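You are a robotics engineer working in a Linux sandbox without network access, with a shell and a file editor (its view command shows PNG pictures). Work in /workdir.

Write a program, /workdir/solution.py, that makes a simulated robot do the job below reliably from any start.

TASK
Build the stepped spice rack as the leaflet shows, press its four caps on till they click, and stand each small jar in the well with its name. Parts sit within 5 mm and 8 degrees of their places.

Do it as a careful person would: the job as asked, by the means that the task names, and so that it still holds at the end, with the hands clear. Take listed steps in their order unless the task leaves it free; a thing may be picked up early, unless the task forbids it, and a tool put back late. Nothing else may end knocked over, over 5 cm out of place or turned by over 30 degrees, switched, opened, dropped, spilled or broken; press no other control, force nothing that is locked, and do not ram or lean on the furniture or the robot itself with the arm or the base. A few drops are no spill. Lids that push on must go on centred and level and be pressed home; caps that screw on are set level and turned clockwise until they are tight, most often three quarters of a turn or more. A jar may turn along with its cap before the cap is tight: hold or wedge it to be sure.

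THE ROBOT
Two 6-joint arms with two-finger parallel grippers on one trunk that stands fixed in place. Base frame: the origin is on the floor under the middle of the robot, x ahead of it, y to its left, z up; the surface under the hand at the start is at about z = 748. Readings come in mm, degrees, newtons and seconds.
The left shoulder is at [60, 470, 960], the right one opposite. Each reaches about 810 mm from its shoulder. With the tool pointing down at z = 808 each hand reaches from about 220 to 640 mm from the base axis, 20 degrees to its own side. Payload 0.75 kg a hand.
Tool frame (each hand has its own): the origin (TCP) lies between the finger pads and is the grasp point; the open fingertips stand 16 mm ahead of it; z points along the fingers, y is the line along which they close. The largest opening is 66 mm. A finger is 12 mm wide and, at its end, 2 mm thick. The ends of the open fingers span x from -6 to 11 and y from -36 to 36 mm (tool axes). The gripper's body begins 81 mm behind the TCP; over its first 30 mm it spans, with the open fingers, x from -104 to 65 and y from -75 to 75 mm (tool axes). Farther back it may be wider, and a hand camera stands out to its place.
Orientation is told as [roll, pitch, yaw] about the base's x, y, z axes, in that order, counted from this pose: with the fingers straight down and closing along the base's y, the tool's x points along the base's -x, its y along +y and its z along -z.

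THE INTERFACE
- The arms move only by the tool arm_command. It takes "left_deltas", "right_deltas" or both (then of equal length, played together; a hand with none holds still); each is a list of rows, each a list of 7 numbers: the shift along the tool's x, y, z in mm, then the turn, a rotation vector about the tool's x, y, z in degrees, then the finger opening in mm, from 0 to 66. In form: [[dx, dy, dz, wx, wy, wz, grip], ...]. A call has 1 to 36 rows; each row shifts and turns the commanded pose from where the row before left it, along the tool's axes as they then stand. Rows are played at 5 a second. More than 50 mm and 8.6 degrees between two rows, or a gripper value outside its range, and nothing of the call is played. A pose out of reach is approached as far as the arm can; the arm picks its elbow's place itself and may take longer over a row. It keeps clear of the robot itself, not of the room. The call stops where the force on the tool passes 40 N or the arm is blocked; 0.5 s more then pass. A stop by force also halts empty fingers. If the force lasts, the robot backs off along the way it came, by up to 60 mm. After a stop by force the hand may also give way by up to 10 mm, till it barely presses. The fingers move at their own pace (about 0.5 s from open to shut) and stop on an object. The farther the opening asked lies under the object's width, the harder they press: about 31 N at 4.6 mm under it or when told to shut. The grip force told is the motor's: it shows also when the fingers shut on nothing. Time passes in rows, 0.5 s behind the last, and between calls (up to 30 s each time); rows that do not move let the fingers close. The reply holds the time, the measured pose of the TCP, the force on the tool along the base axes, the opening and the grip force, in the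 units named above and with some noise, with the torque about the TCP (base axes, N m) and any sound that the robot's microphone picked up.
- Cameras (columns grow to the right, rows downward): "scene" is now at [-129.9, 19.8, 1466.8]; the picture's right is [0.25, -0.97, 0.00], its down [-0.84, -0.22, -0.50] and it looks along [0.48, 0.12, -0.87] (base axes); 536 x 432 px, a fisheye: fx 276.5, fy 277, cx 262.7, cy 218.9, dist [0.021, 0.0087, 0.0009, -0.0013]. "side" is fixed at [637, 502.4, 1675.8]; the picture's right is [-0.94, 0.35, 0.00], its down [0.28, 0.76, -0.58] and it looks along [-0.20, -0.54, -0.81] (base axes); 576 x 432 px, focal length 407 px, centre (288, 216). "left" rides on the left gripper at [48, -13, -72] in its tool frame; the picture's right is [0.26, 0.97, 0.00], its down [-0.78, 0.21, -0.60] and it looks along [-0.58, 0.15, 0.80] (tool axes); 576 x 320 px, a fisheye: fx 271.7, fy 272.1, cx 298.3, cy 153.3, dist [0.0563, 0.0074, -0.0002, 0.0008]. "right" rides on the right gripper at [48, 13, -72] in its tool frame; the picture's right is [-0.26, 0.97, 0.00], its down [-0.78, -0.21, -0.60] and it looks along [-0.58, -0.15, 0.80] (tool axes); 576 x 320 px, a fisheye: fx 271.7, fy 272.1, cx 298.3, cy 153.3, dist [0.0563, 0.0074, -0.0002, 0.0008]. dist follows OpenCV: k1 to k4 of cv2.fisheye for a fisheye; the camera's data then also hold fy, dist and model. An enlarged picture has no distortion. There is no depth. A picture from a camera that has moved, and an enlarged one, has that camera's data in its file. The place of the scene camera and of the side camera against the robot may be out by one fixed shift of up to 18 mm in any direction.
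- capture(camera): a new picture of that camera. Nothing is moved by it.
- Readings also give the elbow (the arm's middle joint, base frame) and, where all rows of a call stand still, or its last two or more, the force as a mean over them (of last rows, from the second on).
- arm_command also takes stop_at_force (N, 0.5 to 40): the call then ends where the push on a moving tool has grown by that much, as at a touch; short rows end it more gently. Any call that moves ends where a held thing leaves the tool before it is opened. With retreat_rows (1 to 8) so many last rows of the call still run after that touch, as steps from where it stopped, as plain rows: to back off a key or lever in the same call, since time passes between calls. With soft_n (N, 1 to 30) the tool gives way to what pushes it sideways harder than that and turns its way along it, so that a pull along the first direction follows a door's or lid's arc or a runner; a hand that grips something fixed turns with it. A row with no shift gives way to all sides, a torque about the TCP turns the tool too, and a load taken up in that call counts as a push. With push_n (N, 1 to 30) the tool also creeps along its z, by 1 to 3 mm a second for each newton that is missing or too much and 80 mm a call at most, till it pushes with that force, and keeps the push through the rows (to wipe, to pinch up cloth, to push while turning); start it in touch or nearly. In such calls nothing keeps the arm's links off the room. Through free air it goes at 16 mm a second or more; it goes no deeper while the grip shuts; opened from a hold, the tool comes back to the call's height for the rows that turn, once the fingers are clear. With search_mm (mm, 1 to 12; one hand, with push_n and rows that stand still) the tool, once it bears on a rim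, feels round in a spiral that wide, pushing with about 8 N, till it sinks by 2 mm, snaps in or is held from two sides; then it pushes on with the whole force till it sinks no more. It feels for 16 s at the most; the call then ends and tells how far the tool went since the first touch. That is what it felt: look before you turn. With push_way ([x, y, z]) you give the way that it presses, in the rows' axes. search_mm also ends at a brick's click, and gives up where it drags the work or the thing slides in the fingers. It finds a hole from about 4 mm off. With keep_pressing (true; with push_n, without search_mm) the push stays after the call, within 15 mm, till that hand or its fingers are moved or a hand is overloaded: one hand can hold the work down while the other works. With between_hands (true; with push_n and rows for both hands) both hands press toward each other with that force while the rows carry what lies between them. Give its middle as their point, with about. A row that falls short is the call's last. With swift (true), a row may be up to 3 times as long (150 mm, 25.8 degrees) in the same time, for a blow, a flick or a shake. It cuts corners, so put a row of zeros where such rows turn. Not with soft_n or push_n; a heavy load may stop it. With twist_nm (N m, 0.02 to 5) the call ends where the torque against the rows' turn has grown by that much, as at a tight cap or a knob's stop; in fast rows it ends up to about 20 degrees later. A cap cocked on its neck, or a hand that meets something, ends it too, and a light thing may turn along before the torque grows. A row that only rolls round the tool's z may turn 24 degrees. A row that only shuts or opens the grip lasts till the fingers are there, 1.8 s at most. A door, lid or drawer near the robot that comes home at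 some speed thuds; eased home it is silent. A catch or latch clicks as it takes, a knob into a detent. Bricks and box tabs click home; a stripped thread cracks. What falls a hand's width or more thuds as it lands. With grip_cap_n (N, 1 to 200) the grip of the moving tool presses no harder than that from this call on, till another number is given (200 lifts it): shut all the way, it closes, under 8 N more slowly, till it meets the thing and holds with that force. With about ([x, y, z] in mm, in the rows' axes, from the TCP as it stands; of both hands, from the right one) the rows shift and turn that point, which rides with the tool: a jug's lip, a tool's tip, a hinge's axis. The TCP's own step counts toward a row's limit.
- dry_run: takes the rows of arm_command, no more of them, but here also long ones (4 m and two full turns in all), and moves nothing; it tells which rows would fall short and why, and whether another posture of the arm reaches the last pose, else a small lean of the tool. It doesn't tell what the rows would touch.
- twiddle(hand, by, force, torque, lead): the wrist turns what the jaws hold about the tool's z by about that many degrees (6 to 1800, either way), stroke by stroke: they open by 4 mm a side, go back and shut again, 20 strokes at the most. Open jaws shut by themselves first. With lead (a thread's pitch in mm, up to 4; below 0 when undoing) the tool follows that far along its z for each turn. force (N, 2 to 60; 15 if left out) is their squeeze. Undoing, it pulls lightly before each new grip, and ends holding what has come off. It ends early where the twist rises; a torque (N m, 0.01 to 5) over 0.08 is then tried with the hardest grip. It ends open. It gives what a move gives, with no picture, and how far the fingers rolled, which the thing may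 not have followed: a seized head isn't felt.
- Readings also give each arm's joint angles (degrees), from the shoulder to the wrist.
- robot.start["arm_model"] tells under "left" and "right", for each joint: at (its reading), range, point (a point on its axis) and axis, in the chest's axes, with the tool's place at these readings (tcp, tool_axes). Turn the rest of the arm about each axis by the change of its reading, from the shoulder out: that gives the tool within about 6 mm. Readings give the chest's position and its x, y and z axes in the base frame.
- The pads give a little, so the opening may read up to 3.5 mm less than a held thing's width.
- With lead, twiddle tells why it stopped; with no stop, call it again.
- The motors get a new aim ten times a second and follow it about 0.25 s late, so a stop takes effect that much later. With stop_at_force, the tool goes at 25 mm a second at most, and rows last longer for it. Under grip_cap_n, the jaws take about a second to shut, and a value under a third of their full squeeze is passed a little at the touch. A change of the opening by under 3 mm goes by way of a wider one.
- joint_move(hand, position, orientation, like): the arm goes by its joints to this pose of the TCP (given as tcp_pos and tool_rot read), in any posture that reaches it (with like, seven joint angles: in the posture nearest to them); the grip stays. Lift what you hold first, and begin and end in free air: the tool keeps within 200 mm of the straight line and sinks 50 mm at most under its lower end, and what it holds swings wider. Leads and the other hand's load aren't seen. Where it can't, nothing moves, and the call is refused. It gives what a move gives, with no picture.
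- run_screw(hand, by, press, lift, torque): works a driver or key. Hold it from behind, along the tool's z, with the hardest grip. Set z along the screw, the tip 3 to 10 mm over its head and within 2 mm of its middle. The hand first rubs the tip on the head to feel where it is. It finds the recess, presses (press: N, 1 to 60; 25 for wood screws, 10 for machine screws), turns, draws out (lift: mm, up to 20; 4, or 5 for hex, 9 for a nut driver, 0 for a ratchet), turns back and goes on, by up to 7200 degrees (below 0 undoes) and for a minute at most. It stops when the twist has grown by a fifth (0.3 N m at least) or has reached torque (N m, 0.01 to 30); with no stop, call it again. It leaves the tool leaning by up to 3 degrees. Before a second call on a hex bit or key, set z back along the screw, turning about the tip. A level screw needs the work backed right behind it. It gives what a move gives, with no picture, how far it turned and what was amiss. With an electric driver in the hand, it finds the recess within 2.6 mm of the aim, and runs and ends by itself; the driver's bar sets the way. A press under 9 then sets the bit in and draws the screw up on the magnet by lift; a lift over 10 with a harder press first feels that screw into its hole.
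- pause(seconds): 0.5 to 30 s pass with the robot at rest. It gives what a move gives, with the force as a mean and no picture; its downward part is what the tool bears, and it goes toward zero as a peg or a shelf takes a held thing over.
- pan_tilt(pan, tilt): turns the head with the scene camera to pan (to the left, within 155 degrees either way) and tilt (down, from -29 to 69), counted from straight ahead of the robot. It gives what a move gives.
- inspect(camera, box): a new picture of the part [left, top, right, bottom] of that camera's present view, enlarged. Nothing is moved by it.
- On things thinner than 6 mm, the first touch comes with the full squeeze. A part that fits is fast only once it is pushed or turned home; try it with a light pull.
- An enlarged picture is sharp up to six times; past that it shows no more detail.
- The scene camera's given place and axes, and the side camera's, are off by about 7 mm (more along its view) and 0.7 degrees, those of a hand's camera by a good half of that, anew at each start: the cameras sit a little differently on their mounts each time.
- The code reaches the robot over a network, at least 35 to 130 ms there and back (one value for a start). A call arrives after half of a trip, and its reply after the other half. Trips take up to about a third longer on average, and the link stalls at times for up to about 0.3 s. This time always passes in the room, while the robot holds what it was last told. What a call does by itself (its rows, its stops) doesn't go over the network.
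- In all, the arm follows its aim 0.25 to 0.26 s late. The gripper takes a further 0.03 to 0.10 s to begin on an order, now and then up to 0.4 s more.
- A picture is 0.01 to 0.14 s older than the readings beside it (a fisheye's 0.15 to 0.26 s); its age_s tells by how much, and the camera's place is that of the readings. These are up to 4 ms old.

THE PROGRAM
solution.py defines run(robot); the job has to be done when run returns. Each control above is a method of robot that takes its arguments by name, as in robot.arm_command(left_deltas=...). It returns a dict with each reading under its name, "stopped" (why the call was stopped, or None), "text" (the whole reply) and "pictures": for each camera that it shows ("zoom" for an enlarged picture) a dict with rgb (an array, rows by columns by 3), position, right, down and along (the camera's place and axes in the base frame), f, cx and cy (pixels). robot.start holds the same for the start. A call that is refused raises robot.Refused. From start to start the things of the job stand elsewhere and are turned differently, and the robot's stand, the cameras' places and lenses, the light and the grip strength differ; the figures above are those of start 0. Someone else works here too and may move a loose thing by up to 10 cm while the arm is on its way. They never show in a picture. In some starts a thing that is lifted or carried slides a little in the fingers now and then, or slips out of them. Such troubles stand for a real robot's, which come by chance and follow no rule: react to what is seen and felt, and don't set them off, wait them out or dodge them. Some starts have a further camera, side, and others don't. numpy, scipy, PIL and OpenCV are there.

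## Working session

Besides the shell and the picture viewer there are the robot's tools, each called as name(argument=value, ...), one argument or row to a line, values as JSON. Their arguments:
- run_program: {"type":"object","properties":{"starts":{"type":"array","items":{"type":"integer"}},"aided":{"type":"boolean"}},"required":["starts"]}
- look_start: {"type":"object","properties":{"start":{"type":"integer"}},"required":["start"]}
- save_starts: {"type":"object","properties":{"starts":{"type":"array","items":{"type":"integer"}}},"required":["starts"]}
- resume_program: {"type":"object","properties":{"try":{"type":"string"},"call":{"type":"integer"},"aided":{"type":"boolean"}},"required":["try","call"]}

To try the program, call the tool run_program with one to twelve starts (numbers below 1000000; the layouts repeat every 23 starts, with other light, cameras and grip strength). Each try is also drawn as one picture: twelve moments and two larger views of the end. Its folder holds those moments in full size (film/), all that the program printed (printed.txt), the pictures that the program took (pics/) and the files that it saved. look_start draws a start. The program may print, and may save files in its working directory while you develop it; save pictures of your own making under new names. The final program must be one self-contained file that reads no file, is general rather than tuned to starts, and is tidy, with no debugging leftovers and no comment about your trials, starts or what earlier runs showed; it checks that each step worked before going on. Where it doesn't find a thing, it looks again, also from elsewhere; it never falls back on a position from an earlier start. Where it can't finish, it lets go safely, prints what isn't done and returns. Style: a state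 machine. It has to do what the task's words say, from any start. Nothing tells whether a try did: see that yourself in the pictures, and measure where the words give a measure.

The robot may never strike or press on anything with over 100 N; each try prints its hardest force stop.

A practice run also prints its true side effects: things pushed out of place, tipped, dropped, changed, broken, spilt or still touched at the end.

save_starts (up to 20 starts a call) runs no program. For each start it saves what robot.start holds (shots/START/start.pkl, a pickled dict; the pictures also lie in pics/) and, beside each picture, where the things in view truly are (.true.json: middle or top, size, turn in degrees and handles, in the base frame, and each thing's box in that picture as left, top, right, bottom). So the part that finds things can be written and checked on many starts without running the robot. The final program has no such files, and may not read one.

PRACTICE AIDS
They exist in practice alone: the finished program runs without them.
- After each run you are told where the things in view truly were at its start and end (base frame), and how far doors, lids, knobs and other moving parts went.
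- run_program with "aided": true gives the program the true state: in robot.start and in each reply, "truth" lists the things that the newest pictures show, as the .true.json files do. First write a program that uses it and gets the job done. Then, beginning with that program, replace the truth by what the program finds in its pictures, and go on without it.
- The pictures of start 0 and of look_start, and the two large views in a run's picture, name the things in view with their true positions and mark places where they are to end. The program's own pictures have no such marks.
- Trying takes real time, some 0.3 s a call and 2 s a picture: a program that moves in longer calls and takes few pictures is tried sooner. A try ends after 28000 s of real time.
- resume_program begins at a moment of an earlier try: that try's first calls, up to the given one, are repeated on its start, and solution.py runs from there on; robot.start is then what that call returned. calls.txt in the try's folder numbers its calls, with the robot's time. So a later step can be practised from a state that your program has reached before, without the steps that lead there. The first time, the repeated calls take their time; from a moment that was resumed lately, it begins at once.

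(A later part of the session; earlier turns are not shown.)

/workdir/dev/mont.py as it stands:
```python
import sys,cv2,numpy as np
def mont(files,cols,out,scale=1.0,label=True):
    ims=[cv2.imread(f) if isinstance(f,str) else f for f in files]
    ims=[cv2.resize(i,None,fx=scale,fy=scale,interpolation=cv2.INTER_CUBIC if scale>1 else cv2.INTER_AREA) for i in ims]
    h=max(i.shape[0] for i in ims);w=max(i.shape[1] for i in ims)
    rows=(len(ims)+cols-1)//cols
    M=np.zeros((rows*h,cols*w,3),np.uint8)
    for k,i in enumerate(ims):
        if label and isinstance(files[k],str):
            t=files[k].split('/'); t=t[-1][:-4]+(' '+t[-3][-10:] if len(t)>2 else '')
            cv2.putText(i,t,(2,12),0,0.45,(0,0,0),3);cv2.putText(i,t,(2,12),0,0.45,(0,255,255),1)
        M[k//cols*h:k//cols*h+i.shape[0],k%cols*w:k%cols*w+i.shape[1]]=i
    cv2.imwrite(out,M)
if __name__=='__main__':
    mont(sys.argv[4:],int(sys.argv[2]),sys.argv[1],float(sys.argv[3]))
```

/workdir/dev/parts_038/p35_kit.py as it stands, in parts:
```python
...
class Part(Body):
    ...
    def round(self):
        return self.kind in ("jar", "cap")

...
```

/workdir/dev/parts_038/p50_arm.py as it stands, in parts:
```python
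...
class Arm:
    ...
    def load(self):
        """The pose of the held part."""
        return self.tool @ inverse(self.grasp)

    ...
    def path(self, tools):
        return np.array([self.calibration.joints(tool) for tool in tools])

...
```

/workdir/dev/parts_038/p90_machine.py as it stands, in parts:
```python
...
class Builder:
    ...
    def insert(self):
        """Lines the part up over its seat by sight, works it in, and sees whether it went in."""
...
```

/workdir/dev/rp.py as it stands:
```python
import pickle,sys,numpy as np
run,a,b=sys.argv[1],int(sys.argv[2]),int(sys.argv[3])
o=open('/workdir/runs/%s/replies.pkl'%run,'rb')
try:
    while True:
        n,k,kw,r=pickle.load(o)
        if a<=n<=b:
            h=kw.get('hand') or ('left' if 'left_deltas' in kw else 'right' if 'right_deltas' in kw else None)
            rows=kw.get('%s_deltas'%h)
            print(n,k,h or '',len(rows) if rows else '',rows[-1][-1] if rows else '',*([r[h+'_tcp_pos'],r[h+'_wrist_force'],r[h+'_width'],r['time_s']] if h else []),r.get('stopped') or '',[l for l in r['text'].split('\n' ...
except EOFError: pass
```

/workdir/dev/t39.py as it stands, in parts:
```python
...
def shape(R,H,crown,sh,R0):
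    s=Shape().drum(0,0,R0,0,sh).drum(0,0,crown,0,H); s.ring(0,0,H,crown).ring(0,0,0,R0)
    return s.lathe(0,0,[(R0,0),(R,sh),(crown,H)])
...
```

```bash
cd /workdir; grep -a -c DRIFT runs/038_*/log.txt | tr '\n' ' '; grep -a -h DRIFT runs/038_*/log.txt runs/033_*/log.txt | tr -d '\n' | sed 's/   DRIFT//g' | cut -c1-1500; echo; sed -n 95,304p dev/parts/p50_arm.py; python dev/rp.py 038_start104 670 676
```

```text
runs/038_start104/log.txt:4 runs/038_start113/log.txt:3 runs/038_start114/log.txt:6 runs/038_start115/log.txt:1 runs/038_start116/log.txt:1 runs/038_start117/log.txt:7 runs/038_start118/log.txt:0 runs/038_start119/log.txt:2 runs/038_start120/log.txt:1 runs/038_start121/log.txt:3 runs/038_start122/log.txt:0 runs/038_start130/log.txt:2  [-0.73  0.26 -9.56] [ -0.5   -1.53 -11.96] [-4.9  -4.65 -6.22] [ -1.29  -0.79 -10.11] [ 2.19 -2.96 -8.12] [ 1.64 -2.93 -6.46] [ 2.41 -3.28 -6.66] [ 0.9  -1.19  7.6 ] [ 0.11 -1.36 -7.48] [ 0.42 -1.18 -9.81] [ 1.51 -1.71 -7.13] [-2.87 -2.32 -9.73] [ 6.    0.51 -1.35] [ 2.1  -3.04 -5.23] [-0.46  1.24  6.69] [ 3.15  2.74 -8.96] [6.04 0.12 0.88] [ -2.27  -3.1  -11.08] [ 1.12  0.72 -9.23] [ 2.82  0.47 14.64] [ 3.14 -4.93  1.61] [ 5.72 -1.94  7.43] [ 1.92  1.03 10.7 ] [ 4.57 -0.66  4.53] [ 3.03 -2.19 -4.9 ] [ 5.   -2.21 -6.75] [5.52 0.26 6.56] [  3.26  -0.3  -19.05] [ 4.1  -2.94  4.16] [ 5.14 -2.64  3.69] [ -0.32   4.2  -10.23] [ 2.6  -4.    3.98] [  1.37   1.94 -12.03] [ 6.38  2.04 -0.72] [-0.54 -2.25 -8.8 ] [-1.15 -3.04  5.19] [ 6.53  1.01 -1.72] [-1.23 -1.42  8.04] [ 1.92 -2.25  5.98] [ -0.43   1.5  -13.34] [  2.06  -3.29 -14.  ] [ 0.06  5.35 -4.61] [ 2.64 -1.36 -5.85] [-1.    1.95 -6.96] [  2.53  -1.66 -11.43] [-1.36 -0.91 -6.41] [ -1.48  -0.48 -12.58] [  0.49  -1.58 -10.46] [-2.18 -1.   -9.21] [ 1.23 -0.13  6.42] [ 1.39 -1.4   9.02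] [ 1.8   1.46 -8.77] [ 2.27 -3.11 -6.14]

                normal += slope.T @ weight @ slope
                push += slope.T @ weight @ miss
            self.covariance = np.linalg.inv(normal)
            self.values = self.values + self.covariance @ push
        tool = camera @ inverse(self.camera(np.eye(4)))
        self.local = twist_between(self.modelled(q), tool)


class Arm:
    """One arm with its gripper. Poses are true ones, in the frame of the head camera's survey."""

    GIVE = np.array([0.14, 0.14, 0.13, 0.55, 0.45, 0.55])
    FRICTION = np.array([0.17, 0.10, 0.37, 0.15, 0.15, 0.15])
    LOADED_FRICTION = np.array([0.0, 0.09, 0.0, 0.0, 0.0, 0.0])

    def __init__(self, robot, hand):
        self.robot, self.hand = robot, hand
        self.side = 1.0 if hand == "left" else -1.0
        shoulder = np.add(robot.start["arm_model"][hand]["point"][1], robot.start["chest position"])
        self.linkage = Linkage(shoulder, hand == "left")
        self.read(robot.start)
        self.aim = self.reading
        self.opening = FULL_OPENING
        self.held, self.grasp = None, None
        told = View(robot.start["pictures"][hand]).told
        self.calibration = Calibration(self.linkage, inverse(self.reading) @ told)
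        self.parking = self.linkage.solve(pose((150.0, 720.0 * self.side, 1100.0),
                                               tool_axes(60.0 * self.side)))

    def read(self, reply):
        turn = Rotation.from_euler("xyz", reply[self.hand + "_tool_rot"], degrees=True)
        self.reading = pose(reply[self.hand + "_tcp_pos"], turn.as_matrix() @ FINGERS_DOWN)
        self.q = self.linkage.solve(self.reading)
        self.width = reply[self.hand + "_width"]
        self.force = np.array(reply[self.hand + "_wrist_force"])
        self.reply = reply

    @property
    def tool(self):
        return self.calibration.tool(self.q)

    @property
    def load(self):
        """The pose of the held part."""
        return self.tool @ inverse(self.grasp)

    @property
    def idle(self):
        """The command under which the arm stays where it is and pushes on nothing."""
        return self.linkage.forward(self.q + self.lead(self.q, np.zeros(6)))

    @property
    def parked(self):
        return np.abs(self.q - self.parking).max() < 8.0

    def effort(self, tool, point):
        """Ranks tool poses by their strain, and like ones by how far from the camera a point is."""
        return strain(self.calibration.joints(tool)) + 0.002 * place(inverse(tool), point)[0]

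    def screens(self):
        """The arm as bodies that hide things from other cameras, each with a margin."""
        points = self.linkage.chain(self.q)[1]
        found = [(Body(gripper_shape(self.width, HAND_BOXES), self.tool), 3.0)]
        for start, end in zip(points[1:3], points[2:4]):
            axes = Rotation.align_vectors(end - start, UP)[0].as_matrix()
            link = Shape().drum(0, 0, LINK_RADIUS, -40.0, length(end - start) + 40.0)
            found.append((Body(link, pose(start, axes)), 10.0))
        return found

    def yielding(self, q, force, point=None):
        """How far the joints give way to a force on the tool."""
        return self.GIVE * np.degrees(force @ self.linkage.jacobian(q, point)[:3]) / 1000.0

    def lead(self, q, way):
        """How far the command must run ahead of joints that move this way."""
        weight = self.linkage.weight(q)
        friction = self.FRICTION + self.LOADED_FRICTION * np.abs(weight)
        lead = np.sign(way) * friction - self.GIVE * weight
        if self.held:
            middle = place(self.linkage.forward(q) @ inverse(self.grasp), self.held.shape.middle)
            lead += self.yielding(q, WEIGHTS[self.held.kind] * UP, middle)
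        return lead

    def swing(self, q):
        """A move by the joints through free air; unlike rows, it leaves no drift in the command."""
        aim = self.linkage.forward(q + self.lead(q, q - self.q))
        angles = Rotation.from_matrix(aim[:3, :3] @ FINGERS_DOWN).as_euler("xyz", degrees=True)
        try:
            self.read(self.robot.call("joint_move", hand=self.hand, position=aim[:3, 3].tolist(),
                                      orientation=angles.tolist(),
                                      like=np.insert(q, 2, 0.0).tolist()))
        except self.robot.Refused:
            log("   REFUSED", __import__('sys').exc_info()[1])
            return self.travel([q])
        self.aim = self.idle if self.reply["stopped"] else aim
        if self.reply["stopped"]:
            raise Bumped(self.reply["stopped"])

    def rows(self, aims):
        """The rows that lead the command through these poses, split where a step is too long."""
        rows = []
        for aim in aims:
            twist = twist_between(self.aim, aim)
            count = math.ceil(max(length(twist[:3]) / 49.0, length(twist[3:]) / 8.4, 1e-6))
            for stop in [nudged(self.aim, twist * k / count) for k in range(1, count)] + [aim]:
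                step = inverse(self.aim) @ stop
                rows.append([*step[:3, 3].tolist(), *rotation_vector(step[:3, :3]).tolist(),
                             float(self.opening)])
                self.aim = stop
        return rows

    def aims(self, path, push):
        """The commands that lead the joints along a path while the tool pushes (N, world axes)."""
        if not np.isfinite(path).all():
            raise Bumped("out of reach")
        q, lead, aims = self.q, self.linkage.solve(self.aim) - self.q, []
        friction = lead - self.lead(q, np.zeros(6))
        for target, force in zip(path, np.broadcast_to(push, (len(path), 3))):
            give = self.yielding(target, force)
            way = np.where(np.abs(target - q) < 0.02, target - q + give, target - q)
            lead = self.lead(target, np.zeros(6))
            most = self.lead(target, np.ones(6)) - lead
            friction = np.clip(friction + 2.0 * most * way / 0.16, -most, most)
            aims.append(self.linkage.forward(target + lead + friction + give))
            q = target
        return aims

    def play(self, aims):
        send({self: self.rows(aims)})

    def follow(self, path, push=0.0):
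        """Moves through joint readings, a row each."""
        self.play(self.aims(path, push))

    def relax(self):
        """Sets the command so that the hand pushes on nothing."""
        self.play([self.idle])

    def travel(self, stations):
        """Rows along straight lines in joint space, easing in and out."""
        fine = np.vstack([self.crossing(a, b) for a, b in zip([self.q, *stations], stations)])
        tools = np.array([self.linkage.forward(q) for q in fine])
        steps = np.abs(np.diff(tools, axis=0))
        effort = np.maximum(np.linalg.norm(steps[:, :3, 3], axis=1) / 42.0,
                            np.linalg.norm(steps[:, :3, :3], axis=(1, 2)) / 0.18)
        effort = np.r_[0.0, np.cumsum(effort + 1e-9)]
        rows = math.ceil(effort[-1]) + 2
        pace = np.minimum(np.minimum(np.arange(rows), np.arange(rows)[::-1]) + 1.0, 3.0)
        marks = effort[-1] * np.cumsum(pace) / pace.sum()
        self.follow(np.array([np.interp(marks, effort, joint) for joint in fine.T]).T)

    def crossing(self, start, end, laps=None):
        """Postures between two: straight in the joints, or, with laps given, with the load level.

        The level way turns the tool about the vertical, the short way round or with a lap more.
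        """
        path = np.linspace(start, end, math.ceil(np.abs(end - start).max() / 3.0) + 2)
        if laps is None:
            return path
        tools = np.array([self.linkage.forward(q) for q in path])
        first, last = tools[0, :3, :3], tools[-1, :3, :3]
        turn = wrap(yaw_of(last[:, 1:]) - yaw_of(first[:, 1:]))
        turn -= laps * math.copysign(360.0, turn)
        rest = rotation_vector(about_z(-turn) @ last @ first.T)
        for tool, share in zip(tools, np.linspace(0.0, 1.0, len(tools))):
            axes = about_z(share * turn) @ rotation(share * rest) @ first
            tool[:] = pose(tool[:3, 3] + WRIST_TO_TCP * (axes[:, 2] - tool[:3, 2]), axes)
        path = self.linkage.solve(tools)
        smooth = np.abs(np.diff(path, axis=0)).max() < 20.0
        return path if smooth and np.isfinite(strain(path[2:-2])).all() else None

    def lifted(self, tool, rise):
        """The posture with the tool this much higher, drawn in where the reach would not do."""
        wrist = place(tool, -WRIST_TO_TCP * UP) - self.calibration.shoulder
        reach = max(length(wrist), 598.0 - rise / 30.0)
        excess = length(wrist[:2]) - math.sqrt(max(reach**2 - (wrist[2] + rise) ** 2, 0.0))
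        inward = -max(excess, 0.0) * unit(wrist * (1, 1, 0))
        return self.calibration.joints(shifted(tool, rise * UP + inward))

    def column(self, tool, first, last):
        """Moves straight up or down between two heights over a pose, slowly near the pose."""
        marks = np.linspace(math.sqrt(first + 4.0), math.sqrt(last + 4.0),
                            math.ceil(abs(last - first) / 10.0) + 2)[1:] ** 2 - 4.0
        self.follow(np.array([self.lifted(tool, rise) for rise in marks]))

    def go(self, tool):
        """A short move through free air."""
        q = self.calibration.joints(tool)
        if not np.isfinite(q).all():
            raise Bumped("out of reach")
        self.swing(q)

    def path(self, tools):
        return np.array([self.calibration.joints(tool) for tool in tools])

    def slide(self, tools, push=0.0):
        """A move in touch with things, a row for each tool pose."""
        self.follow(self.path(tools), push)

    def lean(self, tool, push):
        """Pushes (N, world axes) on what the tool touches at this pose."""
        q = self.calibration.joints(tool)
        give = self.yielding(q, push)
        self.play([self.linkage.forward(q + self.lead(q, give) + give)] * 2)

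    def grip(self, opening):
        self.opening = opening
        self.play([self.aim])


670 capture     
671 arm_command left 1 0.0 [425.8, 88.9, 833.2] [1.6, -2.7, 6.7] 38.8 1330.8  
672 arm_command left 4 0.0 [426.2, 88.9, 860.9] [1.4, -1.1, -7.0] 38.8 1332.2  
673 arm_command left 36 0.0 [546.9, 265.0, 1015.0] [16.1, -7.4, 5.0] 38.8 1340.6  
674 arm_command left 5 0.0 [591.7, 259.7, 915.6] [6.8, -0.8, 7.5] 38.2 1342.6  
675 joint_move left   [591.9, 259.7, 915.5] [-5.6, 3.6, 3.4] 38.2 1343.4  
676 capture     
```

```bash
cd /workdir/dev; cat > t57.py <<'E'
import pickle,glob,re,numpy as np
np.set_printoptions(suppress=True,precision=1,linewidth=200)
for d in sorted(glob.glob('/workdir/runs/038_*')):
    o=open(d+'/replies.pkl','rb'); R=[]
    try:
        while True: R.append(pickle.load(o))
    except EOFError: pass
    dr=[np.array(l.split('[')[1].split(']')[0].split(),float) for l in open(d+'/log.txt',errors='ignore') if 'DRIFT' in l]
    for i in range(2,len(R)):
        n,k,kw,r=R[i]; n0,k0,kw0,r0=R[i-1]
        if k=='joint_move' and k0=='arm_command':
            h=kw['hand']; rows=kw0.get(h+'_deltas')
            if not rows: continue
            rows=np.array(rows); prev=R[i-2][2].get(h+'_deltas')
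            if prev and len(prev)==36: rows=np.vstack([prev,rows])
            if np.abs(rows[:,:3]).max()<13 and np.abs(rows[:,3:6]).max()<3: continue
            t=[x[3]['time_s'] for x in R[i-3:i] if 'time_s' in x[3]]
            print(d[-3:],n,h,len(rows),'dur',np.diff(t)[-2:],'moved',np.subtract(r[h+'_tcp_pos'],r0[h+'_tcp_pos']),'cmd-read',np.subtract(kw['position'],r[h+'_tcp_pos']),np.array(r[h+'_tcp_pos']).round(), [l[:90] for l in r0['text'].split('\n') if not re.match(r'(time_s|left_|right_|chest|head)',l)])
E
python t57.py | cut -c1-230 | head -40
```

```text
104 361 left 19 dur [4.4] moved [-0.9  0.5 -9.3] cmd-read [ 1.8 -0.   3.9] [518. 119. 918.] ["left joints allow a turn about the tool's z of: [30.0, -310.0]"]
104 371 left 2 dur [0.9 1. ] moved [-0.8  3.4  0.1] cmd-read [ 3.2 -0.8 22.7] [517. 123. 900.] ["left joints allow a turn about the tool's z of: [30.0, -310.0]"]
104 644 left 29 dur [1.4 6.8] moved [ -0.4  -1.8 -11.5] cmd-read [ 2.8 -3.   7.9] [588. 306. 912.] ["left joints allow a turn about the tool's z of: [30.0, -310.0]"]
104 675 left 41 dur [8.4 2. ] moved [ 0.2  0.  -0.1] cmd-read [-5.9 -6.9 -1.3] [592. 260. 916.] ["left joints allow a turn about the tool's z of: [30.0, -310.0]"]
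104 766 left 14 dur [1.4 3.7] moved [ -2.   -2.3 -11. ] cmd-read [ 2.4 -1.9  9.9] [580. 208. 905.] ["left joints allow a turn about the tool's z of: [30.0, -320.0]"]
113 341 right 2 dur [0.8 1. ] moved [ 0.8 -3.6  1.4] cmd-read [ 2.8  0.  24.1] [ 529. -119.  900.] ["right joints allow a turn about the tool's z of: [310.0, -30.0]"]
113 349 right 2 dur [1. 1.] moved [-2.8  2.3 -2.3] cmd-read [ 1.6  3.1 24.5] [ 526. -117.  900.] ["right joints allow a turn about the tool's z of: [310.0, -30.0]"]
113 357 right 2 dur [0.8 1.1] moved [ 4.5 -1.1  0. ] cmd-read [3.8 1.6 9.1] [ 531. -117.  901.] ["right joints allow a turn about the tool's z of: [310.0, -30.0]"]
113 408 right 15 dur [1.4 3.8] moved [ 2.6 -2.9 -8.4] cmd-read [1.7 0.1 7.3] [536. -23. 958.] ["right joints allow a turn about the tool's z of: [190.0, -150.0]"]
113 423 right 27 dur [1.5 6.3] moved [ 1.1 -2.1 -8.1] cmd-read [ 3.4 -1.4  9.6] [537.  25. 949.] ["right joints allow a turn about the tool's z of: [120.0, -230.0]"]
113 497 right 11 dur [1.4 3. ] moved [ 2.6 -3.  -6.3] cmd-read [ 2.  -0.1  4.7] [476. -72. 911.] ["right joints allow a turn about the tool's z of: [130.0, -220.0]"]
114 162 left 45 dur [8.4 2.4] moved [ 1.6 -0.7  5.2] cmd-read [ 2.2 -4.4 33.2] [562. 106. 904.] ["left joints allow a turn about the tool's z of: [280.0, -60.0]"]
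114 284 right 18 dur [1.4 4.5] moved [-0.2 -0.7 -8.4] cmd-read [ 2.5 -0.8  6.2] [ 570. -111.  915.] ["right joints allow a turn about the tool's z of: [170.0, -180.0]"]
114 332 right 12 dur [1.4 3.1] moved [ 0.6 -1.8 -9.9] cmd-read [ 2.6 -0.2  6.9] [573. -69. 955.] ["right joints allow a turn about the tool's z of: [170.0, -170.0]"]
114 347 right 18 dur [1.4 4.5] moved [ 1.5 -1.  -8.4] cmd-read [ 2.3 -0.8  9.1] [573. -17. 955.] ["right joints allow a turn about the tool's z of: [200.0, -140.0]"]
114 376 left 13 dur [1.4 3.3] moved [-2.4 -2.7 -9.4] cmd-read [-0.7 -1.4 29.1] [566.  32. 962.] ["left joints allow a turn about the tool's z of: [170.0, -170.0]"]
114 469 right 4 dur [0.8 1.4] moved [ 0.1 -0.1  0.8] cmd-read [ 4.3  1.2 18.3] [ 697. -315.  870.] ["right joints allow a turn about the tool's z of: [170.0, -180.0]"]
114 497 left 31 dur [6.9] moved [ 5.9  0.7 -2.7] cmd-read [ 4.  -3.1  9.7] [322. -56. 856.] ["left joints allow a turn about the tool's z of: [90.0, -250.0]"]
115 313 right 2 dur [1.4 0.9] moved [-0.1  1.   1.6] cmd-read [ 0.9  3.1 10.8] [ 618. -163.  920.] ["right joints allow a turn about the tool's z of: [240.0, -100.0]"]
115 316 right 2 dur [1.4 1. ] moved [-0.1 -1.2  1.2] cmd-read [ 2.8 -0.6 26.2] [ 617. -163.  922.] ["right joints allow a turn about the tool's z of: [240.0, -100.0]"]
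115 319 right 2 dur [1.3 1.3] moved [-0.6  2.6 -3.5] cmd-read [-0.6  3.1  7. ] [ 618. -162.  920.] ["right joints allow a turn about the tool's z of: [240.0, -100.0]"]
115 391 right 21 dur [1.4 5. ] moved [ 2.9 -3.  -4.5] cmd-read [ 1.5 -0.2  7.2] [571. -10. 963.] ["right joints allow a turn about the tool's z of: [200.0, -140.0]"]
116 78 right 18 dur [1.4 4.3] moved [-0.4  1.1  2.7] cmd-read [ 1.2  4.5 28.8] [503. -63. 876.] ["right joints allow a turn about the tool's z of: [300.0, -40.0]"]
117 193 left 19 dur [1.4 4.6] moved [ 3.7  2.4 -7.7] cmd-read [ 4.1 -0.8  9.5] [529.  87. 916.] ["left joints allow a turn about the tool's z of: [120.0, -230.0]"]
117 221 left 28 dur [6.5] moved [ 5.8  0.4 -0.1] cmd-read [ 4.5 -3.   8. ] [347.  17. 806.] ["left joints allow a turn about the tool's z of: [310.0, -40.0]"]
117 351 left 2 dur [1.4 1. ] moved [-0.2  0.4 -2.8] cmd-read [-0.3 -4.   7.7] [580. 125. 919.] ["left joints allow a turn about the tool's z of: [100.0, -240.0]"]
117 399 right 17 dur [1.4 4.2] moved [ -2.1  -3.4 -13.8] cmd-read [ 1.7 -0.1 34.3] [536.  37. 957.] ["right joints allow a turn about the tool's z of: [190.0, -150.0]"]
117 487 left 16 dur [1.4 3.9] moved [ 1.1  0.1 -9.3] cmd-read [ 4.  -1.9 11.1] [473.  -6. 910.] ["left joints allow a turn about the tool's z of: [170.0, -170.0]"]
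117 503 right 19 dur [1.3 4.7] moved [ 2.5 -0.2 10.5] cmd-read [ 5.2  2.9 37.1] [473.  36. 906.] ["right joints allow a turn about the tool's z of: [170.0, -170.0]"]
117 518 right 21 dur [1.4 5. ] moved [ 3.6 -6.2 -2.2] cmd-read [ 2.9  1.7 34.3] [474.  85. 908.] ["right joints allow a turn about the tool's z of: [190.0, -160.0]"]
117 529 left 37 dur [7.9 0.7] moved [ 6.2 -0.8  5.4] cmd-read [ 2.9 -3.4 14.6] [ 422. -181.  859.] ["left joints allow a turn about the tool's z of: [230.0, -120.0]"]
118 302 left 2 dur [1.4 1. ] moved [0.5 1.2 1.6] cmd-read [ 3.8 -0.7 33.8] [582.  77. 912.] ["left joints allow a turn about the tool's z of: [90.0, -260.0]"]
118 305 left 2 dur [1.5 1. ] moved [-0.1 -0.7  0.7] cmd-read [ 1.6 -4.3 33.5] [582.  76. 912.] ["left joints allow a turn about the tool's z of: [90.0, -260.0]"]
119 35 right 6 dur [2.6] moved [1.2 1.6 8.8] cmd-read [ 3.3  1.  30.1] [370.  56. 933.] ["right joints allow a turn about the tool's z of: [280.0, -70.0]"]
119 266 left 2 dur [1.4 0.9] moved [-0.3  0.5  3.4] cmd-read [ 2.2  0.  25.6] [566. 163. 918.] ["left joints allow a turn about the tool's z of: [110.0, -230.0]"]
119 269 left 2 dur [1.4 0.9] moved [-0.2 -0.5 -2.7] cmd-read [ 0.  -3.5  8.7] [568. 162. 919.] ["left joints allow a turn about the tool's z of: [110.0, -230.0]"]
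119 272 left 2 dur [1.4 1. ] moved [-1.2  0.6 -0.4] cmd-read [ 2.3  0.9 25.9] [567. 162. 918.] ["left joints allow a turn about the tool's z of: [110.0, -230.0]"]
119 275 left 2 dur [1.3 1. ] moved [ 0.  -3.3  3.4] cmd-read [ 1.2 -3.  10.4] [567. 161. 917.] ["left joints allow a turn about the tool's z of: [110.0, -230.0]"]
119 449 left 15 dur [4.6] moved [ 4.3 -0.4  1. ] cmd-read [ 3.4 -4.  16.2] [ 364. -182.  861.] ["left joints allow a turn about the tool's z of: [210.0, -130.0]"]
120 295 left 2 dur [1.3 1. ] moved [ 0.   0.9 -5.5] cmd-read [ 2.3 -0.  28.8] [620. 134. 912.] ["left joints allow a turn about the tool's z of: [90.0, -250.0]"]
```

```bash
cd /workdir; grep -a -E "look 1[45][0-9]|STEP (pepper|turm|cinn)" runs/038_start104/log.txt | cut -c1-150; python - <<'E'
import cv2,sys,glob,re
sys.path.insert(0,'dev')
from mont import mont
R='runs/038_start104/'
ims=[cv2.imread(R+'fit%03d.jpg'%k) for k in range(140,168)]
print([(k+140,i.shape[1]) for k,i in enumerate(ims) if i.shape[1]>600])
z=[i[:,576:] for i in ims if i.shape[1]>600]
mont(z[:6],3,'v/a1.png',0.9)
E
```

```text
STEP cinnamon jar cost 12.6 [('right', 418.0, -67.0), ('left', 522.0, 158.0)] grasp [-1.  0. 73.] tilt 30
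STEP cinnamon jar cost 5.4 [('left', 522.0, 158.0)] grasp [-1.  0. 73.] tilt 30
STEP pepper jar cost 13.0 [('right', 418.0, -67.0), ('left', 594.0, 360.0)] grasp [ 4.  0. 72.] tilt 40
   look 140 sup 0.83 193 | pepper 0.77 58 w0.68 (-0.5 -0.3 -0.3 0 0 0) | cam (-0.2 -1.1 -0.3 0.1 0 0)
STEP pepper jar cost 6.5 [('left', 594.0, 360.0)] grasp [-3.  0. 73.] tilt 40
   look 141 sup 0.84 158 | pepper 0.72 47 w0.56 (-0.2 0.4 0.1 0 0 0) | cam (0.4 -0.2 -0.6 0 0 -0.1)
   look 142 sup 0.81 152 | pepper 0.83 81 w0.75 (-0.4 0.7 -0.2 0 0 0) | cam (0 0 -0.7 -0.1 0 0.1)
   look 143 sup 0.78 154 | pepper 0.70 62 w0.47 (-1.0 0.7 0.8 1.6 0.4 0) | plinth 0.82 75 w0.74 (-0.1 -1.5 0 0 0 0.2) | light shelf 0.00 0 w1.00 (0 0 
   look 144 sup 0.84 163 | pepper 0.79 68 w0.64 (0.3 0.3 0.2 0.1 0.2 0) | plinth 0.87 77 w0.79 (-0.2 2.2 0 0 0 0) | light shelf 1.00 3 w1.00 (0.3 0 0 
   look 145 sup 0.78 574 | pepper 0.72 74 w0.54 (0 -0.2 0 -0.1 0 0) | plinth 0.78 455 w0.72 (0.2 -1.2 0 0 0 0) | light shelf 0.67 2 w0.73 (0.3 0 0 0 0
   look 146 sup 0.80 594 | pepper 0.74 66 w0.47 (-0.1 0.1 -0.1 0.9 -0.1 0) | plinth 0.80 478 w0.78 (0.1 -0.2 0 0 0 0) | light shelf 1.00 5 w1.00 (0.3 
   look 147 sup 0.83 295 | pepper 0.69 42 w0.52 (-0.7 0 0.7 1.1 -0.1 0) | plinth 0.85 229 w0.78 (-0.3 -2.0 0 0 0 -0.1) | light shelf 0.91 51 w0.87 (0 
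STEP turmeric jar cost 12.9 [('right', 417.0, 83.0), ('left', 591.0, 306.0)] grasp [-1.  0. 73.] tilt 0
   look 148 sup 0.80 143 | turmeric 0.79 49 w0.62 (-0.3 0 0.3 0 0 0) | cam (-0.3 0.7 0.6 0 -0.1 -0.1)
   look 149 sup 0.73 138 | turmeric 0.82 79 w0.73 (0 -0.4 0 0 0 0) | cam (0.7 0.2 0.7 0.2 0.2 0.2)
   look 150 sup 0.81 281 | turmeric 0.73 60 w0.53 (0.6 0.5 0.9 0 0.4 0) | cam (-1.7 -3.4 -2.0 -0.1 -0.4 -0.1)
   look 151 sup 0.83 362 | turmeric 0.73 43 w0.61 (-0.1 0.3 -0.9 0 0 0) | cam (-0.1 -0.3 0.3 0 0 -0.1)
STEP turmeric jar cost 5.8 [('left', 591.0, 306.0)] grasp [ 4.  0. 72.] tilt 0
   look 152 sup 0.79 239 | turmeric 0.67 62 w0.66 (1.3 0.9 -0.4 0 0 0) | cam (1.3 -1.3 -1.8 0 0 0.1)
   look 153 sup 0.81 234 | turmeric 0.69 82 w0.66 (0.2 0.3 -0.2 0 0 0) | cam (0.1 0.5 -0.4 -0.1 0 0)
   look 154 sup 0.75 261 | turmeric 0.66 69 w0.51 (-0.1 0.8 0.9 1.7 0.4 0) | plinth 0.80 176 w0.71 (0.3 2.6 0 0 0 -0.2) | light shelf 1.00 27 w1.00 (0
   look 155 sup 0.77 207 | turmeric 0.74 71 w0.54 (0 0 -0.1 0 -0.1 0) | plinth 0.76 121 w0.57 (-0.6 -0.4 0 0 0 -0.3) | light shelf 0.88 21 w0.64 (0.7 
   look 156 sup 0.78 294 | turmeric 0.74 55 w0.60 (0.7 2.5 0.9 0.1 -0.2 0) | plinth 0.77 217 w0.64 (0.5 2.0 0 0 0 0.1) | light shelf 0.98 40 w0.91 (0.
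   look 157 sup 0.82 203 | dill 0.68 40 w0.54 (-0.4 -1.9 -0.2 0 0 0) | cam (0.4 1.2 -0.3 0 0.1 0.2)
   look 158 sup 0.82 230 | dill 0.82 79 w0.76 (0.4 0.5 -0.1 0 0 0) | cam (0.6 0.4 0.1 0 0.1 0.1)
   look 159 sup 0.78 268 | dill 0.68 55 w0.49 (-0.2 -0.4 -0.1 -0.6 -0.2 0) | cam (-1.8 3.2 -0.6 0.1 -0.3 -0.4)
[(145, 1112), (146, 1112), (164, 1112), (165, 1112), (166, 1112), (167, 1112)]
```

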